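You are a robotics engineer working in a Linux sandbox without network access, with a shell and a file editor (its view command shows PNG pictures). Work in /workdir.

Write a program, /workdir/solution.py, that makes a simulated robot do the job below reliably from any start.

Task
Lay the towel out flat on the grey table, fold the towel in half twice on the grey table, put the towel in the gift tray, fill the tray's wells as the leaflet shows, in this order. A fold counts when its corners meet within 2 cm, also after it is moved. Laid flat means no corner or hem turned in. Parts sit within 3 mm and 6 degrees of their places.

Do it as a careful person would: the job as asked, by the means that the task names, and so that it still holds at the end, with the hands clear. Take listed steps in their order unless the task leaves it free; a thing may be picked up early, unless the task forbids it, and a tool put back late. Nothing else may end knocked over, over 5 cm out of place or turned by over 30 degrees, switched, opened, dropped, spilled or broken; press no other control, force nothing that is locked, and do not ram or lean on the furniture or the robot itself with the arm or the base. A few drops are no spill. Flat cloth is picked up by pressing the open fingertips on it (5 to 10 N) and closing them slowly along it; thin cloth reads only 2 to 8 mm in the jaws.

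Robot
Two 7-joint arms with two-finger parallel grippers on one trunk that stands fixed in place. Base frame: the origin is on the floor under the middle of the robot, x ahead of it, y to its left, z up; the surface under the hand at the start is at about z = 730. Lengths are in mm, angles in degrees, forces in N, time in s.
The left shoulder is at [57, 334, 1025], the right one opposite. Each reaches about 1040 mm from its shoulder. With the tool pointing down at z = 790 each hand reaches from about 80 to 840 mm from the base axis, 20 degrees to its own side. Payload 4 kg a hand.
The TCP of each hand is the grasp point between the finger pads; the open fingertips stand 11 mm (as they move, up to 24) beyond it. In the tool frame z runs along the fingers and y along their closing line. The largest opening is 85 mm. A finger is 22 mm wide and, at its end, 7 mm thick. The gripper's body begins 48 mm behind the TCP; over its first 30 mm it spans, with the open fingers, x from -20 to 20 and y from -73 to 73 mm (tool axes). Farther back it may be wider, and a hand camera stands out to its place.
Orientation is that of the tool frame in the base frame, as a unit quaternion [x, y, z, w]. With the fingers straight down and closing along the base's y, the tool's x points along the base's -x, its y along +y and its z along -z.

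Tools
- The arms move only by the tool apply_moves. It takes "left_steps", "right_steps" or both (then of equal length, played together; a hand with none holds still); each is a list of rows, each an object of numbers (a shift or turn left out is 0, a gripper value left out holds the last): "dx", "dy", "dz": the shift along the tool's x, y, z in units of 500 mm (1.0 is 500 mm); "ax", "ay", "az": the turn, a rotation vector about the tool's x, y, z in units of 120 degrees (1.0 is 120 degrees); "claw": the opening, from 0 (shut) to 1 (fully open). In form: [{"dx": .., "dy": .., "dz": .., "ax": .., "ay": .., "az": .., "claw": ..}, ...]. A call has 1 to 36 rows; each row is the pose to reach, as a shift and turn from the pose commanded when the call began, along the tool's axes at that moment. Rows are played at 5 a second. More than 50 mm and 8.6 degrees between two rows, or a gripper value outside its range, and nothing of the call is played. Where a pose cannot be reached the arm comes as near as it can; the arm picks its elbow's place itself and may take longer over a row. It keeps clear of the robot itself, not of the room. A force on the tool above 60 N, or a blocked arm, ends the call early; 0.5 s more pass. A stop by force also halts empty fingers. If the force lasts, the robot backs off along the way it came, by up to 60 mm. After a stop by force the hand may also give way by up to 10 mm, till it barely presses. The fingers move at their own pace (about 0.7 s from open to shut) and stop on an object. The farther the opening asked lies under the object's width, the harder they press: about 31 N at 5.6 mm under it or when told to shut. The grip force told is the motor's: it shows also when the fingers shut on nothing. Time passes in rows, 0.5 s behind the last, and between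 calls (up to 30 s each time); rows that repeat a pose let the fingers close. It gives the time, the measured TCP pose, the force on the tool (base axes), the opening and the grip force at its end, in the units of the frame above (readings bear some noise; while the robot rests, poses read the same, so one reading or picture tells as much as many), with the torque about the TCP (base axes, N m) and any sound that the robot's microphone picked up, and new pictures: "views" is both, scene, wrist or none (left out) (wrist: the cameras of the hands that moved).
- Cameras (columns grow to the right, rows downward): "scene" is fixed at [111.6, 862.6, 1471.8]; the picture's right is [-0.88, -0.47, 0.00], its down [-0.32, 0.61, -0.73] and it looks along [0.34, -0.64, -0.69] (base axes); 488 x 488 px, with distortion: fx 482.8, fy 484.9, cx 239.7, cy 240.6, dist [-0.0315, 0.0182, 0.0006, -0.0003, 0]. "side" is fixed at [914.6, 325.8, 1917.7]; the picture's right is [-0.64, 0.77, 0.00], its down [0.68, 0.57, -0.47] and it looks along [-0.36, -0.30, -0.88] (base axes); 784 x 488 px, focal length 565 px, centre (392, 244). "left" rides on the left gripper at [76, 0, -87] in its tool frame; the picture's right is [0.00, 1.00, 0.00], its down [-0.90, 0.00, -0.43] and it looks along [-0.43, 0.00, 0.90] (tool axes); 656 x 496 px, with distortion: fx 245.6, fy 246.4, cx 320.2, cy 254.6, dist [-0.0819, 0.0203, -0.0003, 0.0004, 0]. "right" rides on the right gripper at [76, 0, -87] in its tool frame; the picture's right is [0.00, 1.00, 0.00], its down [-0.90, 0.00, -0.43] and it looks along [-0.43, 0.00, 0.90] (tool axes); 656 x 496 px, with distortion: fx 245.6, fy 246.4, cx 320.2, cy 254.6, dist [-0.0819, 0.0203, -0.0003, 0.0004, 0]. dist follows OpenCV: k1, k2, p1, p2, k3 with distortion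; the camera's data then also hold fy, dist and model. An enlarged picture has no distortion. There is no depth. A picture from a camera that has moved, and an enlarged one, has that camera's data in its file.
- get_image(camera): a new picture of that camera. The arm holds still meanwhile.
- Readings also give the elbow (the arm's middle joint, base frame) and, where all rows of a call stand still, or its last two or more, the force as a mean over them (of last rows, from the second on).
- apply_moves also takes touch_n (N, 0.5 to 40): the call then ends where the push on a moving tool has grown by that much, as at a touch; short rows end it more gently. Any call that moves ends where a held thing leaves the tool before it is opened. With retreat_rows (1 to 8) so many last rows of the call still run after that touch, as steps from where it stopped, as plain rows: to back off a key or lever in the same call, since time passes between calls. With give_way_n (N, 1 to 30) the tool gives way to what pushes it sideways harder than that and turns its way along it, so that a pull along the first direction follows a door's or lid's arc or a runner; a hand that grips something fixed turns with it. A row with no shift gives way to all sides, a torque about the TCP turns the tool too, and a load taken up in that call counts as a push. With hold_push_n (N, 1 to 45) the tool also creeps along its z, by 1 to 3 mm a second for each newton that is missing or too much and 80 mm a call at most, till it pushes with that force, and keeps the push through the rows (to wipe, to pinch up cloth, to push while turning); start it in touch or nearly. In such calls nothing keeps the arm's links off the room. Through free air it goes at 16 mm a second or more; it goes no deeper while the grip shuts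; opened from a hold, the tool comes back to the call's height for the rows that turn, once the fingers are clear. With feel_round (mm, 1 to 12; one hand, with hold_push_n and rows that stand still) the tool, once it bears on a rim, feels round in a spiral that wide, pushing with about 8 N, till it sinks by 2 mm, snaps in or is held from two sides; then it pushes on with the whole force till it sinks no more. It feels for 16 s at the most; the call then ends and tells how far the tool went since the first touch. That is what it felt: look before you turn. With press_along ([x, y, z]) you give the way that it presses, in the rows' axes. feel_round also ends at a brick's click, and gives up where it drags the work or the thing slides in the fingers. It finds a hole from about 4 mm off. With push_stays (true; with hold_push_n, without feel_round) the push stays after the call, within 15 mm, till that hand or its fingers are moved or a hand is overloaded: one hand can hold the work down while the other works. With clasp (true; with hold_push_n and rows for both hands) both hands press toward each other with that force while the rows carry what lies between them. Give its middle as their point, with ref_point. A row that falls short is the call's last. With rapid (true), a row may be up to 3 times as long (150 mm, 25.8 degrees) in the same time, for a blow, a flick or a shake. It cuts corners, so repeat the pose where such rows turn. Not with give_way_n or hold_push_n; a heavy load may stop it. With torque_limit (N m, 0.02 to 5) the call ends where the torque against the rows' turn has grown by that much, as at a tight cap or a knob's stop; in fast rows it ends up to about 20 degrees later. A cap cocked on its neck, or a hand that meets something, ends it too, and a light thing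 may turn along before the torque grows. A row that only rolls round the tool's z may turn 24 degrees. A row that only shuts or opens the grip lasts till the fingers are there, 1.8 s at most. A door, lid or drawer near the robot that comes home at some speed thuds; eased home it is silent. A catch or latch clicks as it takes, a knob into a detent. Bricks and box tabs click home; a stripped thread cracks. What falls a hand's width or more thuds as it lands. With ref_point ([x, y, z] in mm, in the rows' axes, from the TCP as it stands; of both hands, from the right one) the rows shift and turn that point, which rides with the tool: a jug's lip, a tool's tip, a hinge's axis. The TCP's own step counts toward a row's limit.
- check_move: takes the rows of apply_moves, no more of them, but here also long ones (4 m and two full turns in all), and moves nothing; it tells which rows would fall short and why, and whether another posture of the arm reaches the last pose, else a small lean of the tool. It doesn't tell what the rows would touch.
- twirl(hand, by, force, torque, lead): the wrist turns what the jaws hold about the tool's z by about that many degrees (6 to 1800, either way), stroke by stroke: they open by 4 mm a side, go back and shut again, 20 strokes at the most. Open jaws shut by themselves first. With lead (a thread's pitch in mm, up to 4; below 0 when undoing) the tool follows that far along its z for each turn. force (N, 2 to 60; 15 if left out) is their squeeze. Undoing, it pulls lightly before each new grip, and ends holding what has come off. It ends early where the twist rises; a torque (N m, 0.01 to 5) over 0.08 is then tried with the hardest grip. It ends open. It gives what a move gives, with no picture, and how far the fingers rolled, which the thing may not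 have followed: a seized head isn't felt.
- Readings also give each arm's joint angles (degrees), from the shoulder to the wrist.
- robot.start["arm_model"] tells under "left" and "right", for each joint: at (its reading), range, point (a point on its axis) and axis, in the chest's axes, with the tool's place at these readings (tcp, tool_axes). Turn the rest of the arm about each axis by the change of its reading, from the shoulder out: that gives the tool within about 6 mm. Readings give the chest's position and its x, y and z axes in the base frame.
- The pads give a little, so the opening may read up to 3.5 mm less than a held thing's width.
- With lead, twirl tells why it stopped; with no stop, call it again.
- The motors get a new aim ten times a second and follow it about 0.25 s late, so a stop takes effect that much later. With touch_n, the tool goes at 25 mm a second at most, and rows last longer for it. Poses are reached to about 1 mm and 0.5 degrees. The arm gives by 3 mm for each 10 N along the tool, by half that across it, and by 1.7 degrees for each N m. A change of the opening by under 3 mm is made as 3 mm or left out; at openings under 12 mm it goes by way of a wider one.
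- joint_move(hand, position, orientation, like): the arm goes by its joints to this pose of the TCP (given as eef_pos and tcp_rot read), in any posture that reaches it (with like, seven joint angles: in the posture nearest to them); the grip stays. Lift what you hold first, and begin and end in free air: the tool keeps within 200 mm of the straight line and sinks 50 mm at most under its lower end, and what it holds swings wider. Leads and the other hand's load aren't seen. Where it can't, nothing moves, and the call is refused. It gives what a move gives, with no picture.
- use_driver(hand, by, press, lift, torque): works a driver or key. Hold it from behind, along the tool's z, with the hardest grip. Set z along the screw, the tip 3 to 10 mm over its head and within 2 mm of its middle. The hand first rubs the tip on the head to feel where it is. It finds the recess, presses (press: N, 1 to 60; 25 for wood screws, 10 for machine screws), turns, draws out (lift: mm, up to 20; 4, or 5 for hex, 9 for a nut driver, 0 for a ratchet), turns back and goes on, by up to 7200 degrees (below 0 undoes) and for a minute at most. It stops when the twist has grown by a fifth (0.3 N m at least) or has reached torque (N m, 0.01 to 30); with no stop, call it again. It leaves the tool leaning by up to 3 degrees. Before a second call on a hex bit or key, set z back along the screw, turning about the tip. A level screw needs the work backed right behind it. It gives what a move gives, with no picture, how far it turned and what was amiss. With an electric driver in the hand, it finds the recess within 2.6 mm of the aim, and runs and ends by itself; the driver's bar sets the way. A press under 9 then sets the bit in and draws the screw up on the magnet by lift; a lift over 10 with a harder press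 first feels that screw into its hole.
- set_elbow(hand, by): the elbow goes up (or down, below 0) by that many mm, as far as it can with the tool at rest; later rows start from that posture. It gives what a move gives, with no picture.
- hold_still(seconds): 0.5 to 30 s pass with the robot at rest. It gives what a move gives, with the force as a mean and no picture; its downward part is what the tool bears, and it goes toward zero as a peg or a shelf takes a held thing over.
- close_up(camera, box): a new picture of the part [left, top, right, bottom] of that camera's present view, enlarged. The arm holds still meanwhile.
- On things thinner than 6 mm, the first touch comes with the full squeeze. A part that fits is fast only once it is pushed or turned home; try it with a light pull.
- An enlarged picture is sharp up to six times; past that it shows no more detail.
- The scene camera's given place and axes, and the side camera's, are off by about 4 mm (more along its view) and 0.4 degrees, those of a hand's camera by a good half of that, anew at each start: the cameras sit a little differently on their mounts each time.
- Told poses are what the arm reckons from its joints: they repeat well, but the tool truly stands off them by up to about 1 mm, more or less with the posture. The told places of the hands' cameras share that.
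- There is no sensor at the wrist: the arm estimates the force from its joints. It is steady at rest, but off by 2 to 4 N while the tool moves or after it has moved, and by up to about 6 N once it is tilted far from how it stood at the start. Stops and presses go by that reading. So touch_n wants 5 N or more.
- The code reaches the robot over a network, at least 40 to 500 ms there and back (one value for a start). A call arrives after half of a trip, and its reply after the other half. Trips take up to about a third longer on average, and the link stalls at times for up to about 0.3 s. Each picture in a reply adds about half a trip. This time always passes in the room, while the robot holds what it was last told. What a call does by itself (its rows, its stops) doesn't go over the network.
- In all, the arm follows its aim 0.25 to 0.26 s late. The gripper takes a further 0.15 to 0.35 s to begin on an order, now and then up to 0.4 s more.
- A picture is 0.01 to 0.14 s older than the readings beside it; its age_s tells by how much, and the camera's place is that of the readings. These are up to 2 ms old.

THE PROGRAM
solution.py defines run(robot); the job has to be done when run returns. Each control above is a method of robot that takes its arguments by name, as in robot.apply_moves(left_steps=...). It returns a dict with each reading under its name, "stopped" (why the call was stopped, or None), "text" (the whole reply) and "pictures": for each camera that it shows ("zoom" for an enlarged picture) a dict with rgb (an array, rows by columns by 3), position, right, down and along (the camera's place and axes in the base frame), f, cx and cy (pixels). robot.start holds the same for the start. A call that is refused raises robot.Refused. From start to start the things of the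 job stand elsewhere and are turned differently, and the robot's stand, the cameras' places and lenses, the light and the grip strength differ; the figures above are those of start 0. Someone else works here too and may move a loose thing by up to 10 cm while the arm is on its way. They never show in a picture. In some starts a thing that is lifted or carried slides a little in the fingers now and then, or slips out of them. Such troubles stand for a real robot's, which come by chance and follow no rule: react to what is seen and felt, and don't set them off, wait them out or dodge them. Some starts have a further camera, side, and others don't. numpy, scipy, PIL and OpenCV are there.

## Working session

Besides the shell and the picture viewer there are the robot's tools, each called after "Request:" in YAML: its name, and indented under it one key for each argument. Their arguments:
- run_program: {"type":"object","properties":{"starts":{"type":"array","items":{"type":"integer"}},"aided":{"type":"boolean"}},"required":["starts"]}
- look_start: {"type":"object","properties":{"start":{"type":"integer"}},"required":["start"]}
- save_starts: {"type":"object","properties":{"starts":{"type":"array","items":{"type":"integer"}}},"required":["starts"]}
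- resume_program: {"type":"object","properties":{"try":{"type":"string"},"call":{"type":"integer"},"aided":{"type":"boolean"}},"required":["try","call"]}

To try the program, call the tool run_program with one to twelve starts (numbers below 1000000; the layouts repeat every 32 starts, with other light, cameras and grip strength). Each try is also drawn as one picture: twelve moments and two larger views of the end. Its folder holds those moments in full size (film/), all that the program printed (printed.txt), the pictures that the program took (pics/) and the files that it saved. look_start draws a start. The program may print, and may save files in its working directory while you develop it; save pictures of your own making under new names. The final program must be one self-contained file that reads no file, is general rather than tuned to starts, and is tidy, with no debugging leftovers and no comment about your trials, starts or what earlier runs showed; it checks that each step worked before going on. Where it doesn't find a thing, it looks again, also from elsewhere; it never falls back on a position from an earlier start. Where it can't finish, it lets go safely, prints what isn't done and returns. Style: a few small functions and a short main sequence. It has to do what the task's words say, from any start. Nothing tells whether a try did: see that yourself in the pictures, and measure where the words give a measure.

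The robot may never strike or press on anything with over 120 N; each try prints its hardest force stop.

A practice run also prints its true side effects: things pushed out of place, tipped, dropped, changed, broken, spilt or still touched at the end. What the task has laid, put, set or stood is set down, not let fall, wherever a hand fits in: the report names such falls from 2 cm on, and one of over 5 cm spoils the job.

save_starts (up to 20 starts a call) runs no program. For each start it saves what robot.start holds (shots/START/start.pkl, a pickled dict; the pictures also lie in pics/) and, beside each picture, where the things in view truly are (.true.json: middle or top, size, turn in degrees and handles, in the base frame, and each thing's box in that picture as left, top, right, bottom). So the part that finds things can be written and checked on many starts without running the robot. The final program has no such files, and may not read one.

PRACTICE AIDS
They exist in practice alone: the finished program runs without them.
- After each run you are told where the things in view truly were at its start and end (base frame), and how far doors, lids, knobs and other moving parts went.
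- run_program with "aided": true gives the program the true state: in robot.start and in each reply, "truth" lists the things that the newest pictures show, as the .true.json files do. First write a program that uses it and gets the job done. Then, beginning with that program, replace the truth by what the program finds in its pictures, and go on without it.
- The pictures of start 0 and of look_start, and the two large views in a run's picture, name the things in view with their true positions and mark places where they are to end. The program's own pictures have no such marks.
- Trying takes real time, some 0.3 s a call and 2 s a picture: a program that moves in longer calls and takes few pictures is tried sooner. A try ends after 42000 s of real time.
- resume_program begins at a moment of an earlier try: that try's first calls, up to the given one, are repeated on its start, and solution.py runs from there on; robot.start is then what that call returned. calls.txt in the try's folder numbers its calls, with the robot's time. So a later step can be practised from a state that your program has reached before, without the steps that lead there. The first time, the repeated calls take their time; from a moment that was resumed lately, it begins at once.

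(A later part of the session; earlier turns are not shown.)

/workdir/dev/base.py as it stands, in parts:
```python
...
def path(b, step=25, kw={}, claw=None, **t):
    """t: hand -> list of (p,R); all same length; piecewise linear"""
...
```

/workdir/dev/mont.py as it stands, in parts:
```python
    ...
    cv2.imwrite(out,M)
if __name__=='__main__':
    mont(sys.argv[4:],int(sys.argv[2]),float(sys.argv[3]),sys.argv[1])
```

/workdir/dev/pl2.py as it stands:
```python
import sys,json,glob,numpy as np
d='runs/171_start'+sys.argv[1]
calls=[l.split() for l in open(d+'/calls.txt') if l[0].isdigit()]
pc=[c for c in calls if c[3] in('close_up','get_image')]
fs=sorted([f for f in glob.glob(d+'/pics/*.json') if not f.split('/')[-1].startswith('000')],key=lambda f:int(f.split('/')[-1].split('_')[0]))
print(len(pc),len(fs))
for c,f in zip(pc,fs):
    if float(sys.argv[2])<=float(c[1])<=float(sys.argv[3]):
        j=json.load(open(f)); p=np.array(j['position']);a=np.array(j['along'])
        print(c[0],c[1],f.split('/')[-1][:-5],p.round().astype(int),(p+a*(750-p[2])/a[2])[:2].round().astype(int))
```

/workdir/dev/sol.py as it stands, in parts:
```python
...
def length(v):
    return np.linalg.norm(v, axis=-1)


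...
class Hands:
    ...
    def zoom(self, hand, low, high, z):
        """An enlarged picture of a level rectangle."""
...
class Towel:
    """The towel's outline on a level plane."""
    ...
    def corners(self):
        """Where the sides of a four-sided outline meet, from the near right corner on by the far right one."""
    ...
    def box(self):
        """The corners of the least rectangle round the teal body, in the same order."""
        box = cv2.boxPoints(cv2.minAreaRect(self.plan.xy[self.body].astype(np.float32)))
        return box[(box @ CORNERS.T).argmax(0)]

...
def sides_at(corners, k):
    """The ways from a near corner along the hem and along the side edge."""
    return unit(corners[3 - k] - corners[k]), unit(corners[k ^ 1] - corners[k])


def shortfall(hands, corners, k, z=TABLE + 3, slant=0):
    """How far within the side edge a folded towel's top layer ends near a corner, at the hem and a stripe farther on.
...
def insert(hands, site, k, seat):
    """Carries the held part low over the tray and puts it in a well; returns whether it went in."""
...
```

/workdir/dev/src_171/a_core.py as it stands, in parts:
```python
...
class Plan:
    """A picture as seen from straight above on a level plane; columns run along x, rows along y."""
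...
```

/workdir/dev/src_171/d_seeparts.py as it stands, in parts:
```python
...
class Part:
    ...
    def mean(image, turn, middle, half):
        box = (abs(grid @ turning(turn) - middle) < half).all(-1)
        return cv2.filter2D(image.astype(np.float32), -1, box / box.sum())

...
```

```bash
cd /workdir && cat > dev/mp.py <<'E'
import sys,glob,cv2,numpy as np
rows=[]
for a in sys.argv[1:]:
    run,ns=a.split(':'); ims=[]
    for n in ns.split(','):
        f=glob.glob('runs/%s/pics/%03d_*.png'%(run.replace('_','_start'),int(n)))[0]; im=cv2.imread(f)
        im=cv2.resize(im,(420,316),interpolation=cv2.INTER_AREA); cv2.putText(im,run[4:]+':'+n,(4,18),0,.6,(0,0,255),2); ims.append(im)
    rows.append(ims)
w=max(map(len,rows)); cv2.imwrite('dev/m.jpg',np.vstack([np.hstack(r+[0*r[0]]*(w-len(r))) for r in rows]))
E
python3 dev/mp.py 171_245:502,519,525,527 171_251:566,577,579,581 171_243:181,184,206,223; sed -n 445,462p runs/171_start245/calls.txt; sed -n 505,516p runs/171_start251/calls.txt; sed -n 152,172p runs/171_start243/calls.txt
```

```text
445 981.6 s close_up
446 985.7 s apply_moves
447 985.9 s close_up
448 989.3 s apply_moves
449 990.6 s apply_moves
450 992.7 s apply_moves
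451 993.6 s apply_moves
452 996.0 s apply_moves
453 999.0 s apply_moves
454 1001.4 s apply_moves
455 1002.3 s apply_moves
456 1005.1 s apply_moves
457 1006.4 s apply_moves
458 1007.7 s apply_moves
459 1010.9 s apply_moves
460 1011.1 s get_image
461 1013.5 s apply_moves
462 1013.7 s close_up
505 1177.6 s apply_moves
506 1179.0 s apply_moves
507 1183.3 s apply_moves
508 1183.7 s close_up
509 1185.8 s apply_moves
510 1187.8 s apply_moves
511 1188.8 s apply_moves
512 1190.5 s apply_moves
513 1193.7 s apply_moves
514 1194.0 s close_up
515 1201.5 s apply_moves
516 1201.8 s close_up
152 309.0 s apply_moves
153 309.1 s close_up
154 313.6 s apply_moves
155 315.4 s apply_moves
156 319.0 s apply_moves
157 320.3 s apply_moves
158 321.1 s apply_moves
159 324.1 s apply_moves
160 325.4 s apply_moves
161 326.2 s apply_moves
162 330.9 s apply_moves
163 332.2 s apply_moves
164 333.0 s apply_moves
165 338.1 s apply_moves
166 339.4 s apply_moves
167 340.2 s apply_moves
168 342.0 s apply_moves
169 343.3 s apply_moves
170 346.5 s apply_moves
171 346.5 s close_up
172 351.0 s apply_moves
```

View /workdir/dev/m.jpg

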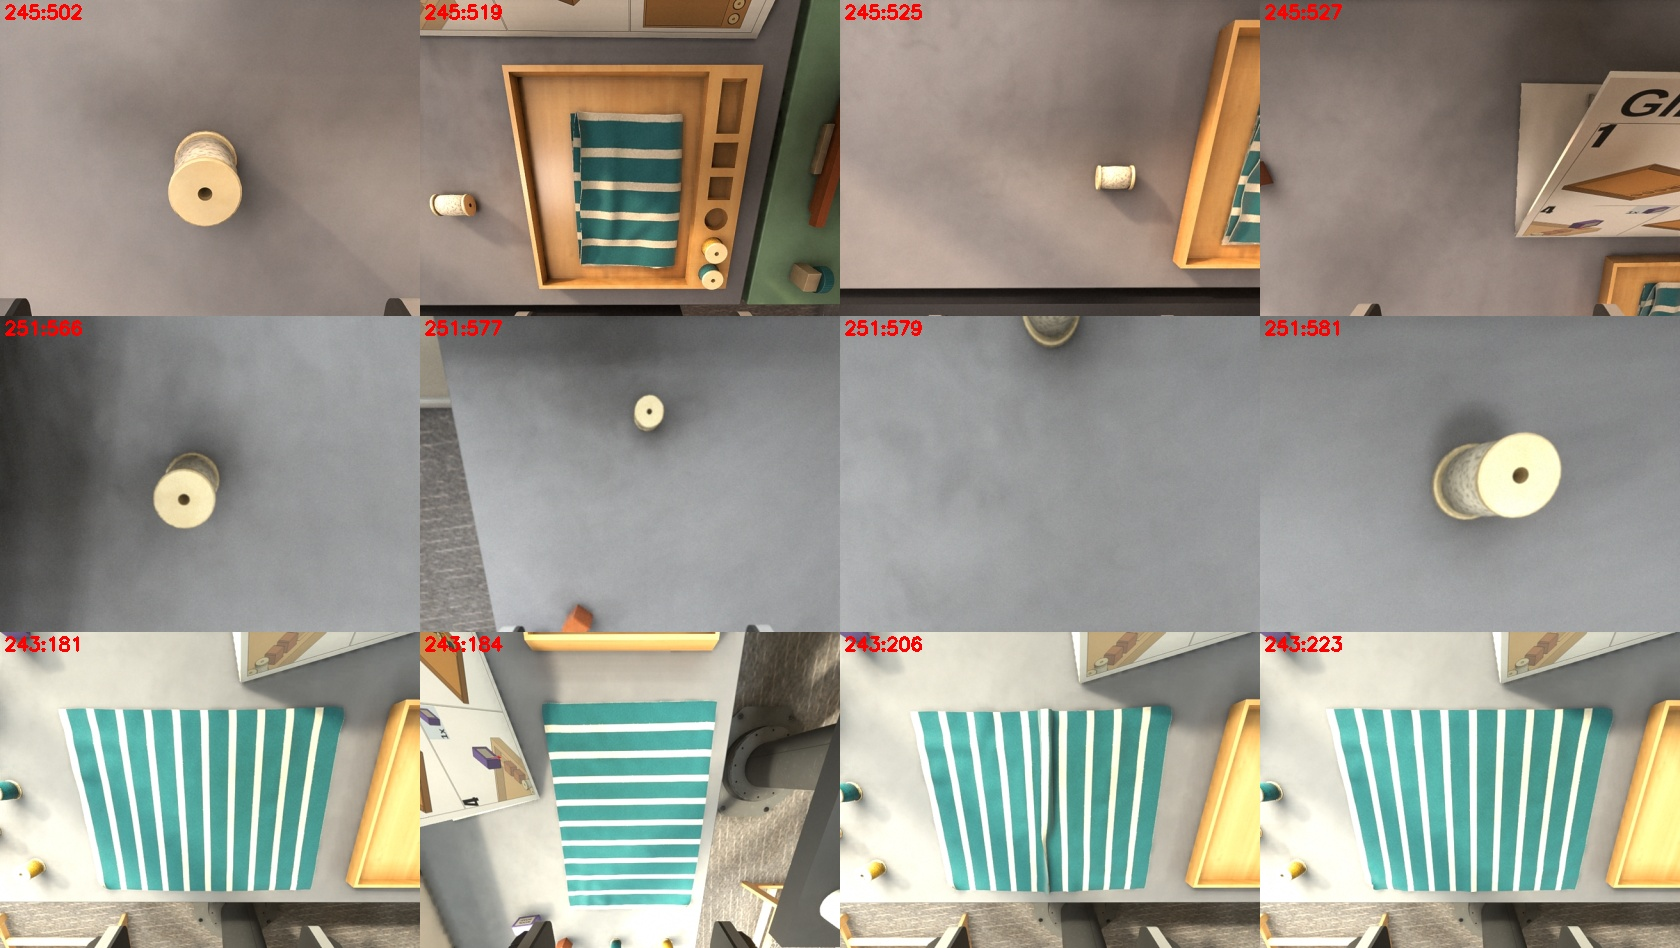

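```bash
cd /workdir && python3 dev/pl2.py 246 200 620 | awk '{printf "%s %s %s %s %s %s %s | ", $1,$2,$3,$5,$6,$7,$8}'; echo; python3 dev/pl2.py 251 600 1010 | awk '{printf "%s %s %s %s %s %s %s | ", $1,$2,$3,$5,$6,$7,$8}'; echo; python3 dev/pl2.py 243 1960 2400| awk '{printf "%s %s %s %s %s %s %s | ", $1,$2,$3,$5,$6,$7,$8}'; echo; cat dev/fl2.py; grep -h "pinch" runs/169_start22[4-6]/printed.txt | cut -c1-220 | head -12
```

```text
79 79      | 130 226.1 160_zoom 527 126 1161] [333 | 141 253.6 173_zoom 527 125 1160] [331 | 145 266.7 178_zoom 527 126 1160] [333 | 147 270.5 180_zoom 463 53 1209] [462 | 149 276.5 182_zoom 463 197 1210] [463 | 160 312.3 196_zoom 463 54 1210] [465 | 162 318.3 198_zoom 463 197 1210] [464 | 164 322.1 200_zoom 441 -45 1020] [312 | 166 324.8 202_zoom 446 216 1020] [316 | 197 403.2 237_zoom 528 126 1160] [332 | 199 406.1 239_zoom 452 354 1020] [323 | 207 419.3 248_zoom 456 353 1021] [326 | 209 420.8 250_zoom 453 354 1020] [324 | 217 434.3 258_zoom 455 350 1021] [327 | 223 448.5 265_zoom 455 351 1021] [326 | 225 451.0 267_right 573 -277 1215] [ | 227 453.5 269_zoom 521 -391 1029] [ | 229 456.0 271_zoom 527 126 1160] [332 | 240 492.0 284_right 571 -273 1215] [ | 242 494.5 286_zoom 521 -388 1028] [ | 244 496.8 288_zoom 524 -247 1058] [ | 246 499.3 290_zoom 446 -60 1018] [318 | 254 513.0 298_zoom 448 -59 1018] [320 | 256 515.4 300_zoom 525 -248 1059] [ | 258 517.1 302_zoom 507 363 1130] [324 | 260 520.6 305_zoom 783 363 1132] [617 | 262 523.7 307_zoom 556 340 1130] [375 | 264 526.3 309_zoom 727 510 1130] [545 | 266 529.1 311_zoom 456 629 1131] [275 | 268 531.0 313_zoom 335 629 1131] [154 | 270 535.6 315_zoom 340 948] [708 340] | 279 552.6 325_zoom 363 -312 946] [ | 281 558.5 327_zoom 363 -464 945] [ | 283 563.1 329_zoom 80 960] [434 81] | 293 585.0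 340_zoom 424 -333 912] [ | 303 607.3 350_zoom 482 950] [438 455] | 
171 171      | 274 630.0 321_zoom 526 29 1159] [331 | 278 643.1 325_zoom 525 29 1160] [330 | 284 657.9 332_zoom 526 28 1159] [329 | 286 662.1 334_zoom 461 -42 1209] [461 | 288 668.5 336_zoom 462 101 1209] [ | 299 706.5 348_zoom 462 -43 1209] [460 | 301 712.9 350_zoom 462 100 1209] [ | 303 717.1 352_zoom 442 -144 1017] [ | 305 720.0 354_zoom 440 117 1019] [310 | 313 736.2 363_zoom 461 -42 1209] [461 | 315 742.6 365_zoom 462 101 1210] [ | 317 746.9 367_zoom 438 -140 1018] [ | 319 749.8 369_zoom 440 119 1020] [311 | 344 818.8 396_zoom 525 29 1159] [331 | 346 822.0 398_zoom 441 258 1020] [312 | 354 837.5 406_zoom 454 259 1019] [326 | 356 839.4 408_zoom 441 257 1019] [312 | 364 854.2 416_zoom 446 263 1019] [317 | 370 868.3 423_zoom 446 266 1019] [317 | 376 880.9 429_zoom 446 269 1019] [318 | 382 895.2 435_zoom 446 264 1019] [316 | 388 910.9 442_zoom 445 266 1019] [316 | 390 913.8 444_right 572 -374 1214] [ | 392 917.0 446_zoom 521 -490 1028] [ | 394 920.1 448_zoom 526 27 1159] [330 | 405 957.9 459_right 569 -372 1214] [ | 407 961.0 462_zoom 521 -489 1028] [ | 409 963.6 464_zoom 523 -346 1058] [ | 411 966.5 466_zoom 421 -161 1018] [ | 417 980.9 472_zoom 432 -162 1018] [ | 425 997.9 480_zoom 429 -164 1018] [ | 427 1000.7 482_zoom 523 -346 1058] [ | 429 1002.8 484_zoom 504 262 1130] [324 | 431 1006.6 486_zoom 777 262 1134] [626 | 433 1010.0 488_zoom 554 239 1129] [375 | 
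179 179      | 884 1968.3 951_zoom 624 127 1157] [430 | 888 1979.9 956_zoom 624 127 1158] [428 | 890 1983.5 958_zoom 559 56 1207] [560 | 892 1989.3 960_zoom 560 199 1207] [561 | 903 2025.9 971_zoom 560 55 1208] [560 | 905 2031.7 973_zoom 560 198 1208] [560 | 907 2035.3 975_zoom 538 -43 1018] [409 | 909 2037.7 977_zoom 542 217 1017] [414 | 915 2053.3 983_zoom 560 56 1208] [559 | 917 2059.1 985_zoom 560 199 1208] [560 | 919 2062.7 987_zoom 531 -47 1018] [403 | 921 2065.1 989_zoom 537 212 1018] [409 | 952 2142.9 1021_zoom 624 126 1157] [429 | 954 2145.5 1023_zoom 525 358 1017] [398 | 962 2162.5 1031_zoom 530 351 1017] [402 | 964 2163.8 1033_zoom 526 358 1017] [397 | 970 2177.7 1039_zoom 529 358 1017] [401 | 972 2180.5 1041_right 668 -275 1209] [ | 974 2182.7 1043_zoom 618 -388 1023] [ | 976 2185.0 1045_zoom 624 127 1157] [429 | 988 2222.8 1058_right 667 -273 1209] [ | 990 2225.4 1060_zoom 617 -389 1023] [ | 992 2227.5 1062_zoom 620 -247 1053] [ | 994 2229.7 1064_zoom 539 -59 1013] [413 | 1002 2243.7 1072_zoom 538 -54 1013] [412 | 1008 2257.0 1078_zoom 538 -46 1019] [410 | 1014 2266.9 1084_zoom 530 -38 1019] [402 | 1022 2279.5 1092_zoom 531 -38 1019] [402 | 1030 2292.0 1100_zoom 532 -31 1019] [402 | 1032 2294.3 1102_zoom 621 -248 1060] [ | 1034 2297.0 1104_zoom 605 360 1127] [423 | 1036 2300.8 1106_zoom 847 357 1144] [793 | 1038 2304.9 1108_zoom 466 626 1126] [285 | 1040 2307.7 1111_zoom 470 945] [582 450] | 1049 2323.6 1120_zoom 459 -311 945] [ | 1051 2329.4 1122_zoom 459 -463 946] [ | 1053 2333.7 1124_zoom 80 962] [530 80] | 1063 2353.7 1134_zoom 521 -330 913] [ | 1072 2372.9 1143_zoom 475 946] [447 448] | 1081 2389.6 1152_zoom 500 -308 945] [ | 1083 2395.4 1154_zoom 500 -460 945] [ | 1085 2399.1 1156_zoom 81 960] [530 81] | 
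import re,glob,sys
for f in sorted(sum([glob.glob('runs/%s*/log.txt'%r) for r in sys.argv[1:]],[])):
    o=[]
    for l in open(f):
        t=l[5:].strip()
        if t.startswith('views') and 'true' in t: o.append('s='+t.split()[-1])
        elif t.startswith('short'):
            m=re.match(r'short s\d+ (\d) (\S+) true (.*)',t); mx=re.search(r'max (\d+)',t)
            if m: o.append(m.group(2)+('[%s]'%mx.group(1) if mx else ''))
        elif t.startswith('regrip'): o.append('RG'+''.join(t.split()[1:]))
        elif t.startswith('C over'): o.append('|F2')
        elif t.startswith('even'): o.append('=> '+t.split()[-1]+' |')
        elif t.startswith(('crimp','smooth','out_of','in tray')): o.append({'c':'cr','s':'sm','o':'OUT\n    ','i':''}[t[0]])
        elif t.startswith('drawn'): o.append('\n   %s F1'%l[:5].strip())
    print(f[14:-8],' '.join(o))
```

```bash
cd /workdir && python3 dev/mp.py 171_246:200,202,265,298 171_251:398,442,466,480 171_243:1039,1064,1084,1100; grep -h "regrip" runs/16[69]_start*/log.txt | head -40 | awk '{printf "%s; ", $0}'; grep -h -B3 "drawn" runs/169_start22[45]/log.txt | cut -c1-200 | head -20; grep -n "regrip" -B6 -A3 dev/dbg.py
```

```text
  765   regrip 28 r 11.2;   771   regrip 36 r 11.2;   778   regrip 44 r 11.2;   848   regrip 28 r 12.0;   853   regrip 36 r 11.7;   860   regrip 44 r 12.0;   290   regrip 28 l 6.0;   265   regrip 28 l 4.8;   928   regrip 28 l 7.5 r 3.6;   935   regrip 36 l 6.8;   304   regrip 28 l 8.6;   312   regrip 36 l 9.4;   319   regrip 44 l 6.8;   366   regrip 28 l 3.7;   282   regrip 28 r 8.0;   288   regrip 36 r 7.7;   295   regrip 44 r 7.7;   221   regrip 28 l 2.9;   285   regrip 28 l 3.6;   264   regrip 28 r 2.8;   239   regrip 28 l 11.2;   246   regrip 36 l 11.2;   254   regrip 44 l 11.2;   336   regrip 28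 l 10.8;   342   regrip 36 l 10.8;   350   regrip 44 l 10.8;   260 s13_towel #136 share 1.02 sides [295, 410, 294, 418] blunt 4 open 0.98 
  270 views #140 [293, 411, 294, 418] open 0.98  
  281   pinch l(597,13) lean 0 w 2.2 F 4 r(332,10) lean 0 w 2.2 F 5
  296   drawn True 2.2 2.2
167-_eu=even_up
168-def even_up(h,q,floor,c):
169-    r=_eu(h,q,floor,c); log('  even',r,'#%d'%D.robot.calls); return r
170-D.force=0
171-
172-wrap('crimp',lambda r,*a:log('  crimp'))
173:wrap('shut_along',lambda r,h,spots,o,sc:o[0]<10 and log('  regrip',max(o),*['%s %.1f'%(n[0],h.width(n)) for n in spots]))
```

View /workdir/dev/m.jpg

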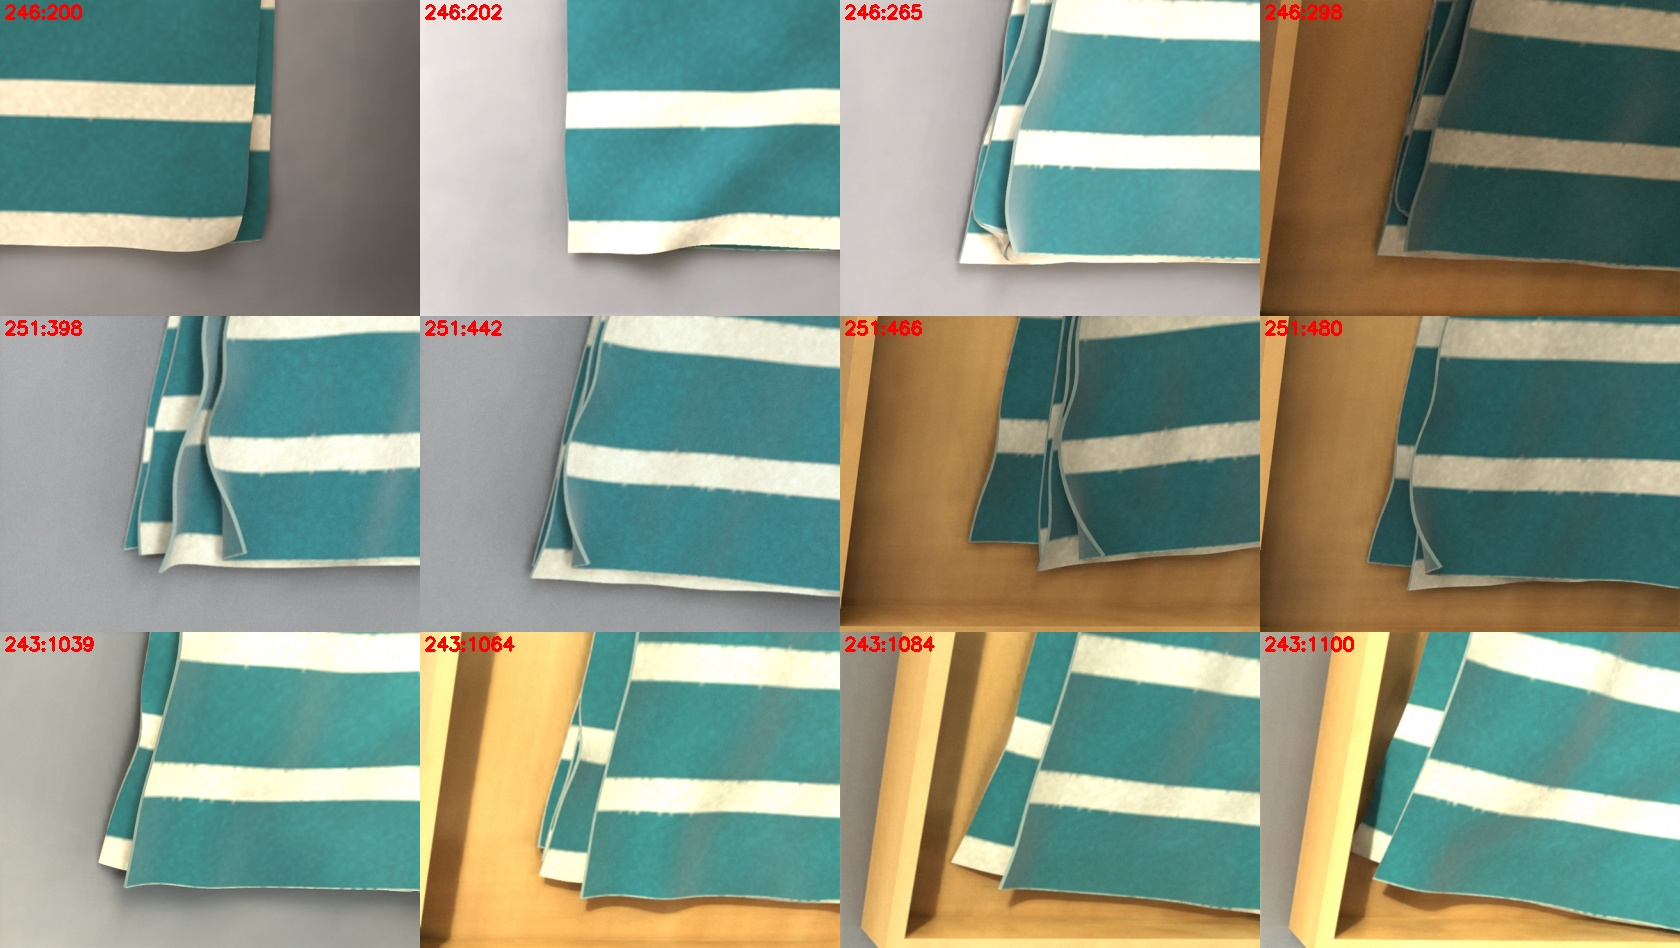

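```bash
cd /workdir; cat dev/mksol.sh; cat dev/ov.py | head -40; grep -n "shortfall" -A8 dev/dbg.py | head -40; python3 dev/pl2.py 250 0 2400 | awk '$0 ~ / 10[12][0-9]\]/ {printf "%s %s | ", $2,$3}'; cat runs/171_start250/pics/*zoom.json | head -c 600
```

```text
#!/bin/bash
cd /workdir; cat src/a_core.py src/b_site.py src/c_cloth.py src/d_seeparts.py src/e_parts.py src/f_main.py > dev/sol.py
import sys,glob,pickle; sys.path.insert(0,'dev')
from sol import *
class H:
    def look(s,*a,**k): return s.cam
for d in sorted(sum([glob.glob('runs/%s*/'%r) for r in sys.argv[1:]],[])):
    ref=None; o=''
    for f in sorted(glob.glob(d+'*_short.pkl')):
        D=pickle.load(open(f,'rb')); t=[t for t in D['truth'] or [] if t['name']=='towel']
        if not t or D['k']!=3: continue
        c=np.array(t[0]['own_corners']); h=H(); h.cam=D['cam']; r=shortfall(h,D['q'],3,*D['a'])
        if not D['a']:
            inward=sides_at(D['q'],3)[0]; ref=r[2]; left=np.argsort(-c[:,1])[:2]; l2=[i for i in left if i in(0,3)]; l1=[i for i in left if i in(1,2)]
            if len(l1)!=1: ref=None; continue
            l2,l1=l2[0],l1[0]
            if c[[0,3],2].sum()<c[[1,2],2].sum(): l1,l2=l2,l1
            order=[l1,l2,3-l2,3-l1]; o=' F1 %d,%d'%tuple((c[order[:2],:2]-ref)@inward)
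        elif D['a'][0]<735 and ref is not None:
            o+=' | e%d s%d/%d T %d,%d,%d,%d'%((r[2]-ref)@inward,*r[:2],*((c[order,:2]-ref)@inward))
    if '|' in o: print(d[14:-1],o)
77:wrap('shortfall',_short)
78-wrap('smooth_corner',lambda r,h,q,k,up:log('  smooth',k))
79-def true_skew():
80-    c,_=tcorners()
81-    if c is None: return 0
82-    top,low=(c[[0,3]],c[[1,2]]) if c[[0,3],2].mean()>c[[1,2],2].mean() else (c[[1,2]],c[[0,3]])
83-    return (top-low)[:,1].mean()
84-def _tips(r,t,*a):
85-    log('  hem %.2f span %d'%(r[1],length(r[0][0]-r[0][1])))
279.4 174_zoom | 281.9 176_zoom | 304.4 190_zoom | 306.7 192_zoom | 371.4 219_zoom | 385.4 228_zoom | 917.2 478_zoom | 919.5 480_zoom | 992.6 512_zoom | 1006.8 520_zoom | 1008.1 522_zoom | 1022.7 530_zoom | 1036.2 538_zoom | 1253.0 631_zoom | 1255.9 633_zoom | 1643.2 792_zoom | 1645.5 794_zoom | 2181.6 1039_zoom | 2183.8 1041_zoom | 2209.2 1053_zoom | 2211.4 1055_zoom | 2273.8 1078_zoom | 2286.9 1087_zoom | {"position": [456.0, 311.7, 1130.9], "right": [-0.0018, -1.0, 0.0034], "down": [-0.9037, 0.0031, 0.4282], "along": [-0.4282, -0.0023, -0.9037], "f": 450.0, "cx": 331.8, "cy": 436.9, "age_s": 0.1}{"position": [736.5, 312.2, 1130.4], "right": [-0.002, -1.0, 0.0033], "down": [-0.9033, 0.0033, 0.4289], "along": [-0.4289, -0.002, -0.9033], "f": 448.6, "cx": 330.9, "cy": 435.4, "age_s": 0.106}{"position": [619.1, 381.3, 950.1], "right": [0.0813, -0.9967, -0.0006], "down": [-0.9007, -0.0737, 0.4282], "along": [-0.4268, -0.0343, -0.9037], "f": 705.3, "cx": 308.9, "cy": 343.7, "age_s": 0.098}{"position
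```

```bash
cd /workdir && python3 dev/mp.py 171_250:174,176,190,192 171_250:219,228,512,538 171_250:631,633,792,794 171_250:1053,1055,1078,1087; ls runs/*/s*_short.pkl | wc -l; nproc
```

```text
477
2
```

View /workdir/dev/m.jpg

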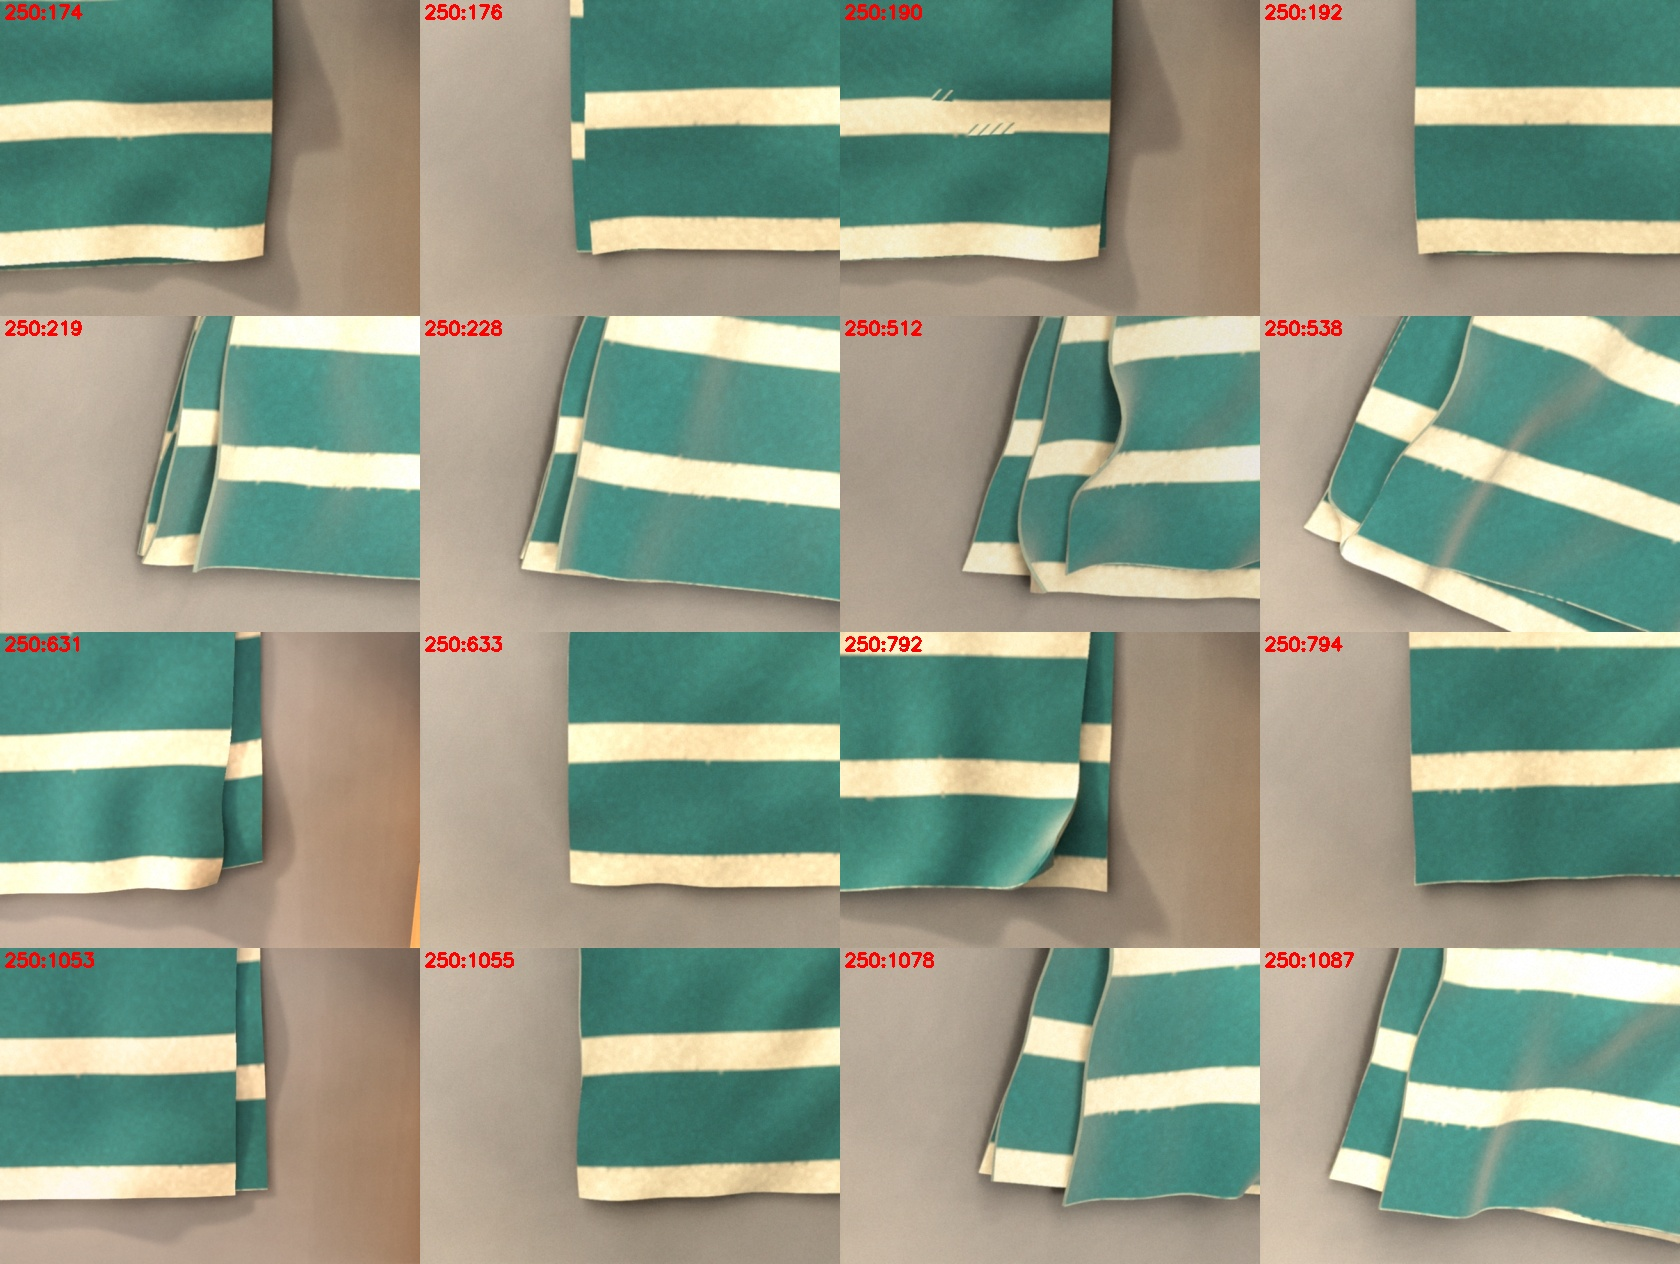

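```bash
cd /workdir && dev/mksol.sh && cat > dev/k1.py <<'E'
import sys,glob,pickle,json; sys.path.insert(0,'dev')
from sol import *
def load(run,n):
    f=glob.glob('runs/%s/pics/%03d_*.png'%(run.replace('_','_start'),n))[0]
    c={k:np.array(v) if isinstance(v,list) else v for k,v in json.load(open(f[:-3]+'json')).items()}; c['rgb']=cv2.imread(f)[...,::-1].copy(); return c
def pics(run):
    d='runs/'+run.replace('_','_start')
    return sorted(int(f.split('/')[-1].split('_')[0]) for f in glob.glob(d+'/pics/*zoom.json'))
def centre(c,z):
    h,w=c['rgb'].shape[:2]; r=c['along']+c['right']*(w/2-c['cx'])/c['f']+c['down']*(h/2-c['cy'])/c['f']
    return (c['position']+r*(z-c['position'][2])/r[2])[:2]
class H:
    def __init__(s,cam): s.cam=cam
    def look(s,*a,**k): return s.cam
if __name__=='__main__':
  out=[]
  for run in sys.argv[1:]:
    o=run; last=None
    for n in pics(run):
        j=json.load(open(glob.glob('runs/%s/pics/%03d_*.json'%(run.replace('_','_start'),n))[0])); zc=j['position'][2]
        if 1150<zc<1170 or 1200<zc<1215 or 1050<zc<1062: last=n,zc; q=None
        elif 1010<zc<1022.5 and last and j['f']>900:
            tray=last[1]<1100; f1=last[1]>1200
            if q is None:
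                c=load(run,last[0]); m=centre(c,733); d=(180,180) if tray else (215,300)
                t=Towel(c,m-d,m+d,743 if tray else 733)
                if t.mask is None: continue
                q=t.corners() if f1 else t.box(); cc=t.corners()
                o+='\n  %s %s:'%('tray' if tray else 'F1' if f1 else 'F2',length(cc-np.roll(cc,-1,0)).round().astype(int))
            c=load(run,n); z=733 if f1 else 737 if tray else 732
            k=int(3*(length(centre(c,z)-q[3])<length(centre(c,z)-q[0])))
            r=shortfall(H(c),q,k,z); mv=(q[k]-r[2])@sides_at(q,k)[0]
            out.append(dict(name='%s:%d'%(run,n),cam=c,q=q.copy(),k=k,z=z,f1=f1))
            if not f1: q=q+r[2]-q[3]
            o+=' #%d %.0f/%.0f(%+.0f)'%(n,*r[:2],mv)
    print(o)
  pickle.dump(out,open('dev/k1_%s.pkl'%sys.argv[1][:3],'wb'))
E
python3 dev/k1.py 171_{242..251}
```

```text
171_242
  F1 [206 296 206 294]: #213 2/2(-0) #215 0/2(+0)
  F2 [209 149 205 148]: #242 16/14(-4) #251 7/8(+2) #253 7/8(+0) #260 6/8(+2)
171_243
  F1 [207 298 206 298]: #975 14/4(+0) #977 2/3(-2)
  F1 [207 301 210 297]: #987 4/4(+1) #989 2/3(-2)
  F2 [213 152 216 150]: #1023 16/16(-9) #1031 8/9(+6) #1033 8/9(-1) #1039 8/12(+8)
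  tray [203 128 203 170]: #1064 20/17(+3) #1072 29/21(+10) #1078 17/18(+8) #1084 17/18(+0) #1092 16/18(+8) #1100 10/19(+10)
171_244
  F1 [208 298 202 299]: #152 7/6(-3) #154 1/1(+3)
  F2 [212 145 206 153]: #182 20/19(-1) #191 12/14(-1) #193 13/14(+0) #200 12/12(+2)
  tray [205 125 210 153]: #225 22/18(+0) #234 11/10(-1)
171_245
  F1 [211 296 209 300]: #226 2/0(-2) #228 0/1(-0)
  F2 [212 144 210 152]: #253 23/24(-7) #262 23/24(+1) #264 24/25(+0) #273 22/23(+0) #281 17/20(+2) #288 18/20(+0) #294 16/17(+2) #303 13/17(+2) #309 14/17(-0)
  tray [208 121 204 142]: #335 21/20(+1) #343 15/16(-1) #352 12/14(+3)
171_246
  F1 [212 297 208 302]: #200 10/6(-3) #202 1/1(+1)
  F2 [207 146 208 153]: #239 14/18(-1) #248 14/16(-1) #250 14/16(+0) #258 12/14(-1) #265 12/12(+1)
  tray [206 122 212 142]: #290 20/20(+1) #298 10/10(-0)
171_247
  F1 [208 299 208 301]: #147 8/6(-0) #149 2/1(+1)
  F2 [209 147 207 154]: #181 16/17(-2) #190 13/14(-0) #192 13/14(+0) #199 8/12(+1)
171_248
  F1 [206 295 203 298]: #204 0/0(-1) #206 7/6(-1)
  F1 [206 297 202 292]: #219 0/0(-1) #222 0/2(-0)
  F2 [208 143 204 149]: #248 22/24(-0) #257 19/22(-1) #259 18/22(-1) #267 19/22(+0) #276 12/16(+1) #282 3/12(+1)
  tray [196 126 182 160]: #307 61/59(+3)
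  F1 [207 293 206 298]: #414 0/1(+0) #416 12/12(+1)
  F1 [206 294 204 289]: #429 0/0(+0) #431 6/7(+2)
  F1 [206 294 205 286]: #443 0/1(+1) #445 5/5(+2)
  F1 [207 295 205 287]: #458 0/1(-0) #460 4/4(+2)
  F2 [208 142 210 143]: #485 20/15(+2) #493 9/6(+2) #495 10/6(+0) #502 5/6(+3)
  tray [213 136 204 149]: #527 17/13(+2) #535 12/12(+3)
171_249
  F1 [210 306 211 305]: #230 0/1(-2) #232 5/5(-0)
  F1 [210 309 209 300]: #245 6/2(-1) #247 1/2(-0)
  F2 [214 149 213 152]: #277 0/16(-5) #285 0/15(+0) #287 0/15(-1) #294 17/13(+1) #302 0/5(+7)
  tray [209 156 209 141]: #328 21/14(-0) #334 16/16(+1) #343 8/8(+0)
171_250
  F1 [201 303 207 302]: #174 2/0(+1) #176 6/5(-3)
  F1 [203 303 209 299]: #190 2/0(+0) #192 0/1(-3)
  F2 [213 148 211 150]: #219 20/20(-6) #228 12/11(+7)
  F1 [207 297 203 300]: #478 4/0(-0) #480 0/0(-2)
  F2 [216 149 216 158]: #512 22/42(-3) #520 23/37(+6) #522 23/38(+0) #530 20/36(+19) #538 6/33(+22)
  F1 [206 296 208 311]: #631 15/10(-2) #633 0/0(-3)
  F1 [209 302 211 300]: #792 16/11(+0) #794 0/0(-2)
  F1 [207 301 209 308]: #1039 14/11(-1) #1041 1/2(-4)
  F1 [211 299 208 309]: #1053 11/10(-1) #1055 0/2(-3)
  F2 [211 149 219 161]: #1078 30/27(-8) #1087 18/17(+17)
171_251
  F1 [212 301 207 301]: #352 1/0(-3) #354 11/10(+1)
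  F1 [211 300 208 297]: #367 1/0(-5) #369 2/2(+2)
  F2 [212 147 213 149]: #398 36/25(+0) #406 17/9(+5) #408 18/16(+0) #416 16/14(+3) #423 16/7(+3) #429 15/6(-4) #435 11/5(+2) #442 9/4(+1)
  tray [214 128 201 144]: #466 38/26(-0) #472 25/24(+0) #480 13/8(+3)
```

```bash
cd /workdir && cat > dev/k2.py <<'E'
from k1 import *
for run,ns in (('171_250',(219,228,1078,1087)),):
    P=pics(run)
    for n,s in zip(ns,(-1,1,-1,1)):
        m=P[P.index(n)+s]; c=load(run,m); mid=centre(c,733); t=Towel(c,mid-(215,300),mid+(215,300)); q=t.corners()
        print(m,q.round().astype(int).tolist(),length(q-np.roll(q,-1,0)).round(1), t.box().round().astype(int).tolist())
for ns in ((184,186),(225,227),(958,960)):
    qs=[]
    for n in ns:
        c=load('171_243',n); t=Towel(c,(380,-160),(760,420)); qs.append(t.corners()); b=t.box()
        print(n,length(qs[-1]-np.roll(qs[-1],-1,0)).round(),qs[-1][:,1].round(),b[:,1].round())
    q=np.mean(qs,0); print((q[[0,1]]+q[[3,2]]).round(1)/2)
    c=load('171_243',ns[0]); pl=Plan(c,(380,-160),(760,420),733,2); im=pl.rgb[...,::-1].copy()
    for p in list(q)+list((q[[0,1]]+q[[3,2]])/2): cv2.circle(im,tuple(((p-pl.low)*2).astype(int)),4,(0,0,255),-1)
    if ns[0]!=225: ims=[im] if ns[0]==184 else ims+[im]
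c=load('171_243',206); pl=Plan(c,(380,-160),(760,420),733,2); ims.append(pl.rgb[...,::-1])
cv2.imwrite('dev/m.jpg',np.hstack(ims)[440:720])
E
cd /workdir; PYTHONPATH=dev python3 dev/k2.py; python3 dev/ov.py 166 169 | cut -c1-330;  grep -h -B1 "regrip 28" runs/1[56]?_start*/log.txt | grep -c views; grep -h drawn runs/1[56]?_start*/log.txt | awk '{printf "%s/%s ",$4,$5}'
```

```text
224  F1 -1,4 | e8 s19/20 T 5,7,11,19 | e1 s5/7 T -4,-2,-2,0 | e0 s3/6 T -4,-3,-6,-3
225  F1 1,3 | e5 s20/22 T 11,9,5,19 | e0 s21/22 T 9,7,-2,15 | e-9 s20/24 T 2,1,-13,4 | e-8 s19/23 T 4,2,-14,3 | e-11 s14/16 T 0,-2,-15,0 | e-21 s14/20 T -7,-11,-28,-12 | e-22 s14/20 T -10,-13,-30,-14
226  F1 2,-1 | e-14 s15/17 T -11,-15,-12,-8 | e-23 s12/13 T -21,-25,-23,-16 | e-26 s8/10 T -24,-28,-26,-23
227  F1 10,5 | e15 s20/20 T 22,13,21,30 | e2 s4/19 T 7,0,4,13 | e1 s3/15 T 3,-2,3,7
229  F1 2,5 | e-8 s20/20 T 3,6,-7,6 | e-17 s9/12 T 0,1,-16,-11 | e-18 s7/12 T -3,-1,-20,-15
231  F1 2,0 | e8 s21/31 T 7,5,6,20 | e0 s19/31 T -2,-4,-2,8 | e-10 s9/21 T -13,-15,-14,-6 | e-9 s5/17 T -15,-17,-18,-12
232  F1 8,1 | e5 s18/23 T 11,4,7,15 | e-3 s14/21 T 1,-6,-4,2 | e-7 s4/12 T -5,-12,-11,-5 | e-13 s8/15 T -8,-16,-15,-11
233  F1 0,-1 | e5 s19/18 T 5,2,6,12 | e0 s8/9 T 0,-2,-5,0 | e-2 s2/5 T -4,-7,-11,-10
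235  F1 4,1 | e-16 s16/17 T -12,-16,-20,-7 | e-17 s17/17 T -13,-17,-21,-8 | e-26 s13/14 T -18,-22,-30,-22 | e-27 s6/12 T -18,-22,-31,-26
223  F1 4,-1 | e4 s16/16 T 5,-1,-1,12 | e4 s10/12 T 6,0,0,8 | e0 s10/12 T 1,-4,-6,4
225  F1 5,2 | e-31 s14/13 T -16,-18,-33,-23 | e-42 s11/13 T -19,-21,-43,-32 | e-42 s7/9 T -19,-19,-42,-37
228  F1 -1,3 | e-10 s12/11 T -6,0,-13,-5 | e-14 s10/12 T -9,-3,-16,-7
229  F1 0,3 | e6 s24/24 T 14,15,4,26 | e-9 s24/25 T 4,4,-7,5 | e-26 s20/24 T -13,-12,-29,-15 | e-27 s20/25 T -14,-13,-30,-17 | e-32 s14/19 T -19,-25,-40,-23 | e-42 s21/25 T -32,-31,-47,-31
230  F1 6,3 | e2 s22/21 T 14,12,2,22 | e-6 s27/25 T 11,8,-7,14 | e-25 s23/24 T 6,-8,-25,-13 | e-32 s23/26 T 3,-17,-35,-21 | e-37 s17/25 T 7,-28,-43,-26
234  F1 1,0 | e-3 s21/20 T -3,-6,-3,8 | e-2 s12/13 T -1,-4,-3,0 | e-8 s10/11 T -6,-10,-9,-4
237  F1 -2,-3 | e-1 s13/15 T 2,1,-3,5 | e-4 s12/12 T 1,0,-7,3
240  F1 -1,2 | e8 s19/20 T 4,9,8,17 | e9 s13/15 T 5,10,7,12 | e5 s13/13 T 1,5,3,9
6
2.7/2.7 2.0/2.3 2.7/2.7 2.3/2.3 2.3/2.3 2.9/2.9 2.9/2.9 2.9/2.9 2.7/2.7 2.7/2.7 2.8/2.8 2.8/2.8 2.8/2.4 2.4/2.7 2.5/2.8 2.2/3.0 2.4/2.4 2.7/2.7 2.3/2.3 2.0/2.9 2.5/2.5 2.3/2.3 2.4/2.4 2.9/2.9 2.9/2.3 2.9/2.9 2.2/2.2 2.3/2.3 2.3/2.9 2.5/2.5 2.9/2.4 2.6/2.9 2.3/2.9 2.3/2.9 2.8/2.8 2.8/2.5 2.9/2.9 2.3/2.3 Traceback (most recent call last):
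  File "/workdir/dev/k2.py", line 1, in <module>
    from k1 import *
  File "/workdir/dev/k1.py", line 2, in <module>
    from sol import *
  File "/workdir/dev/sol.py", line 9, in <module>
    import cv2
ModuleNotFoundError: No module named 'cv2'
```

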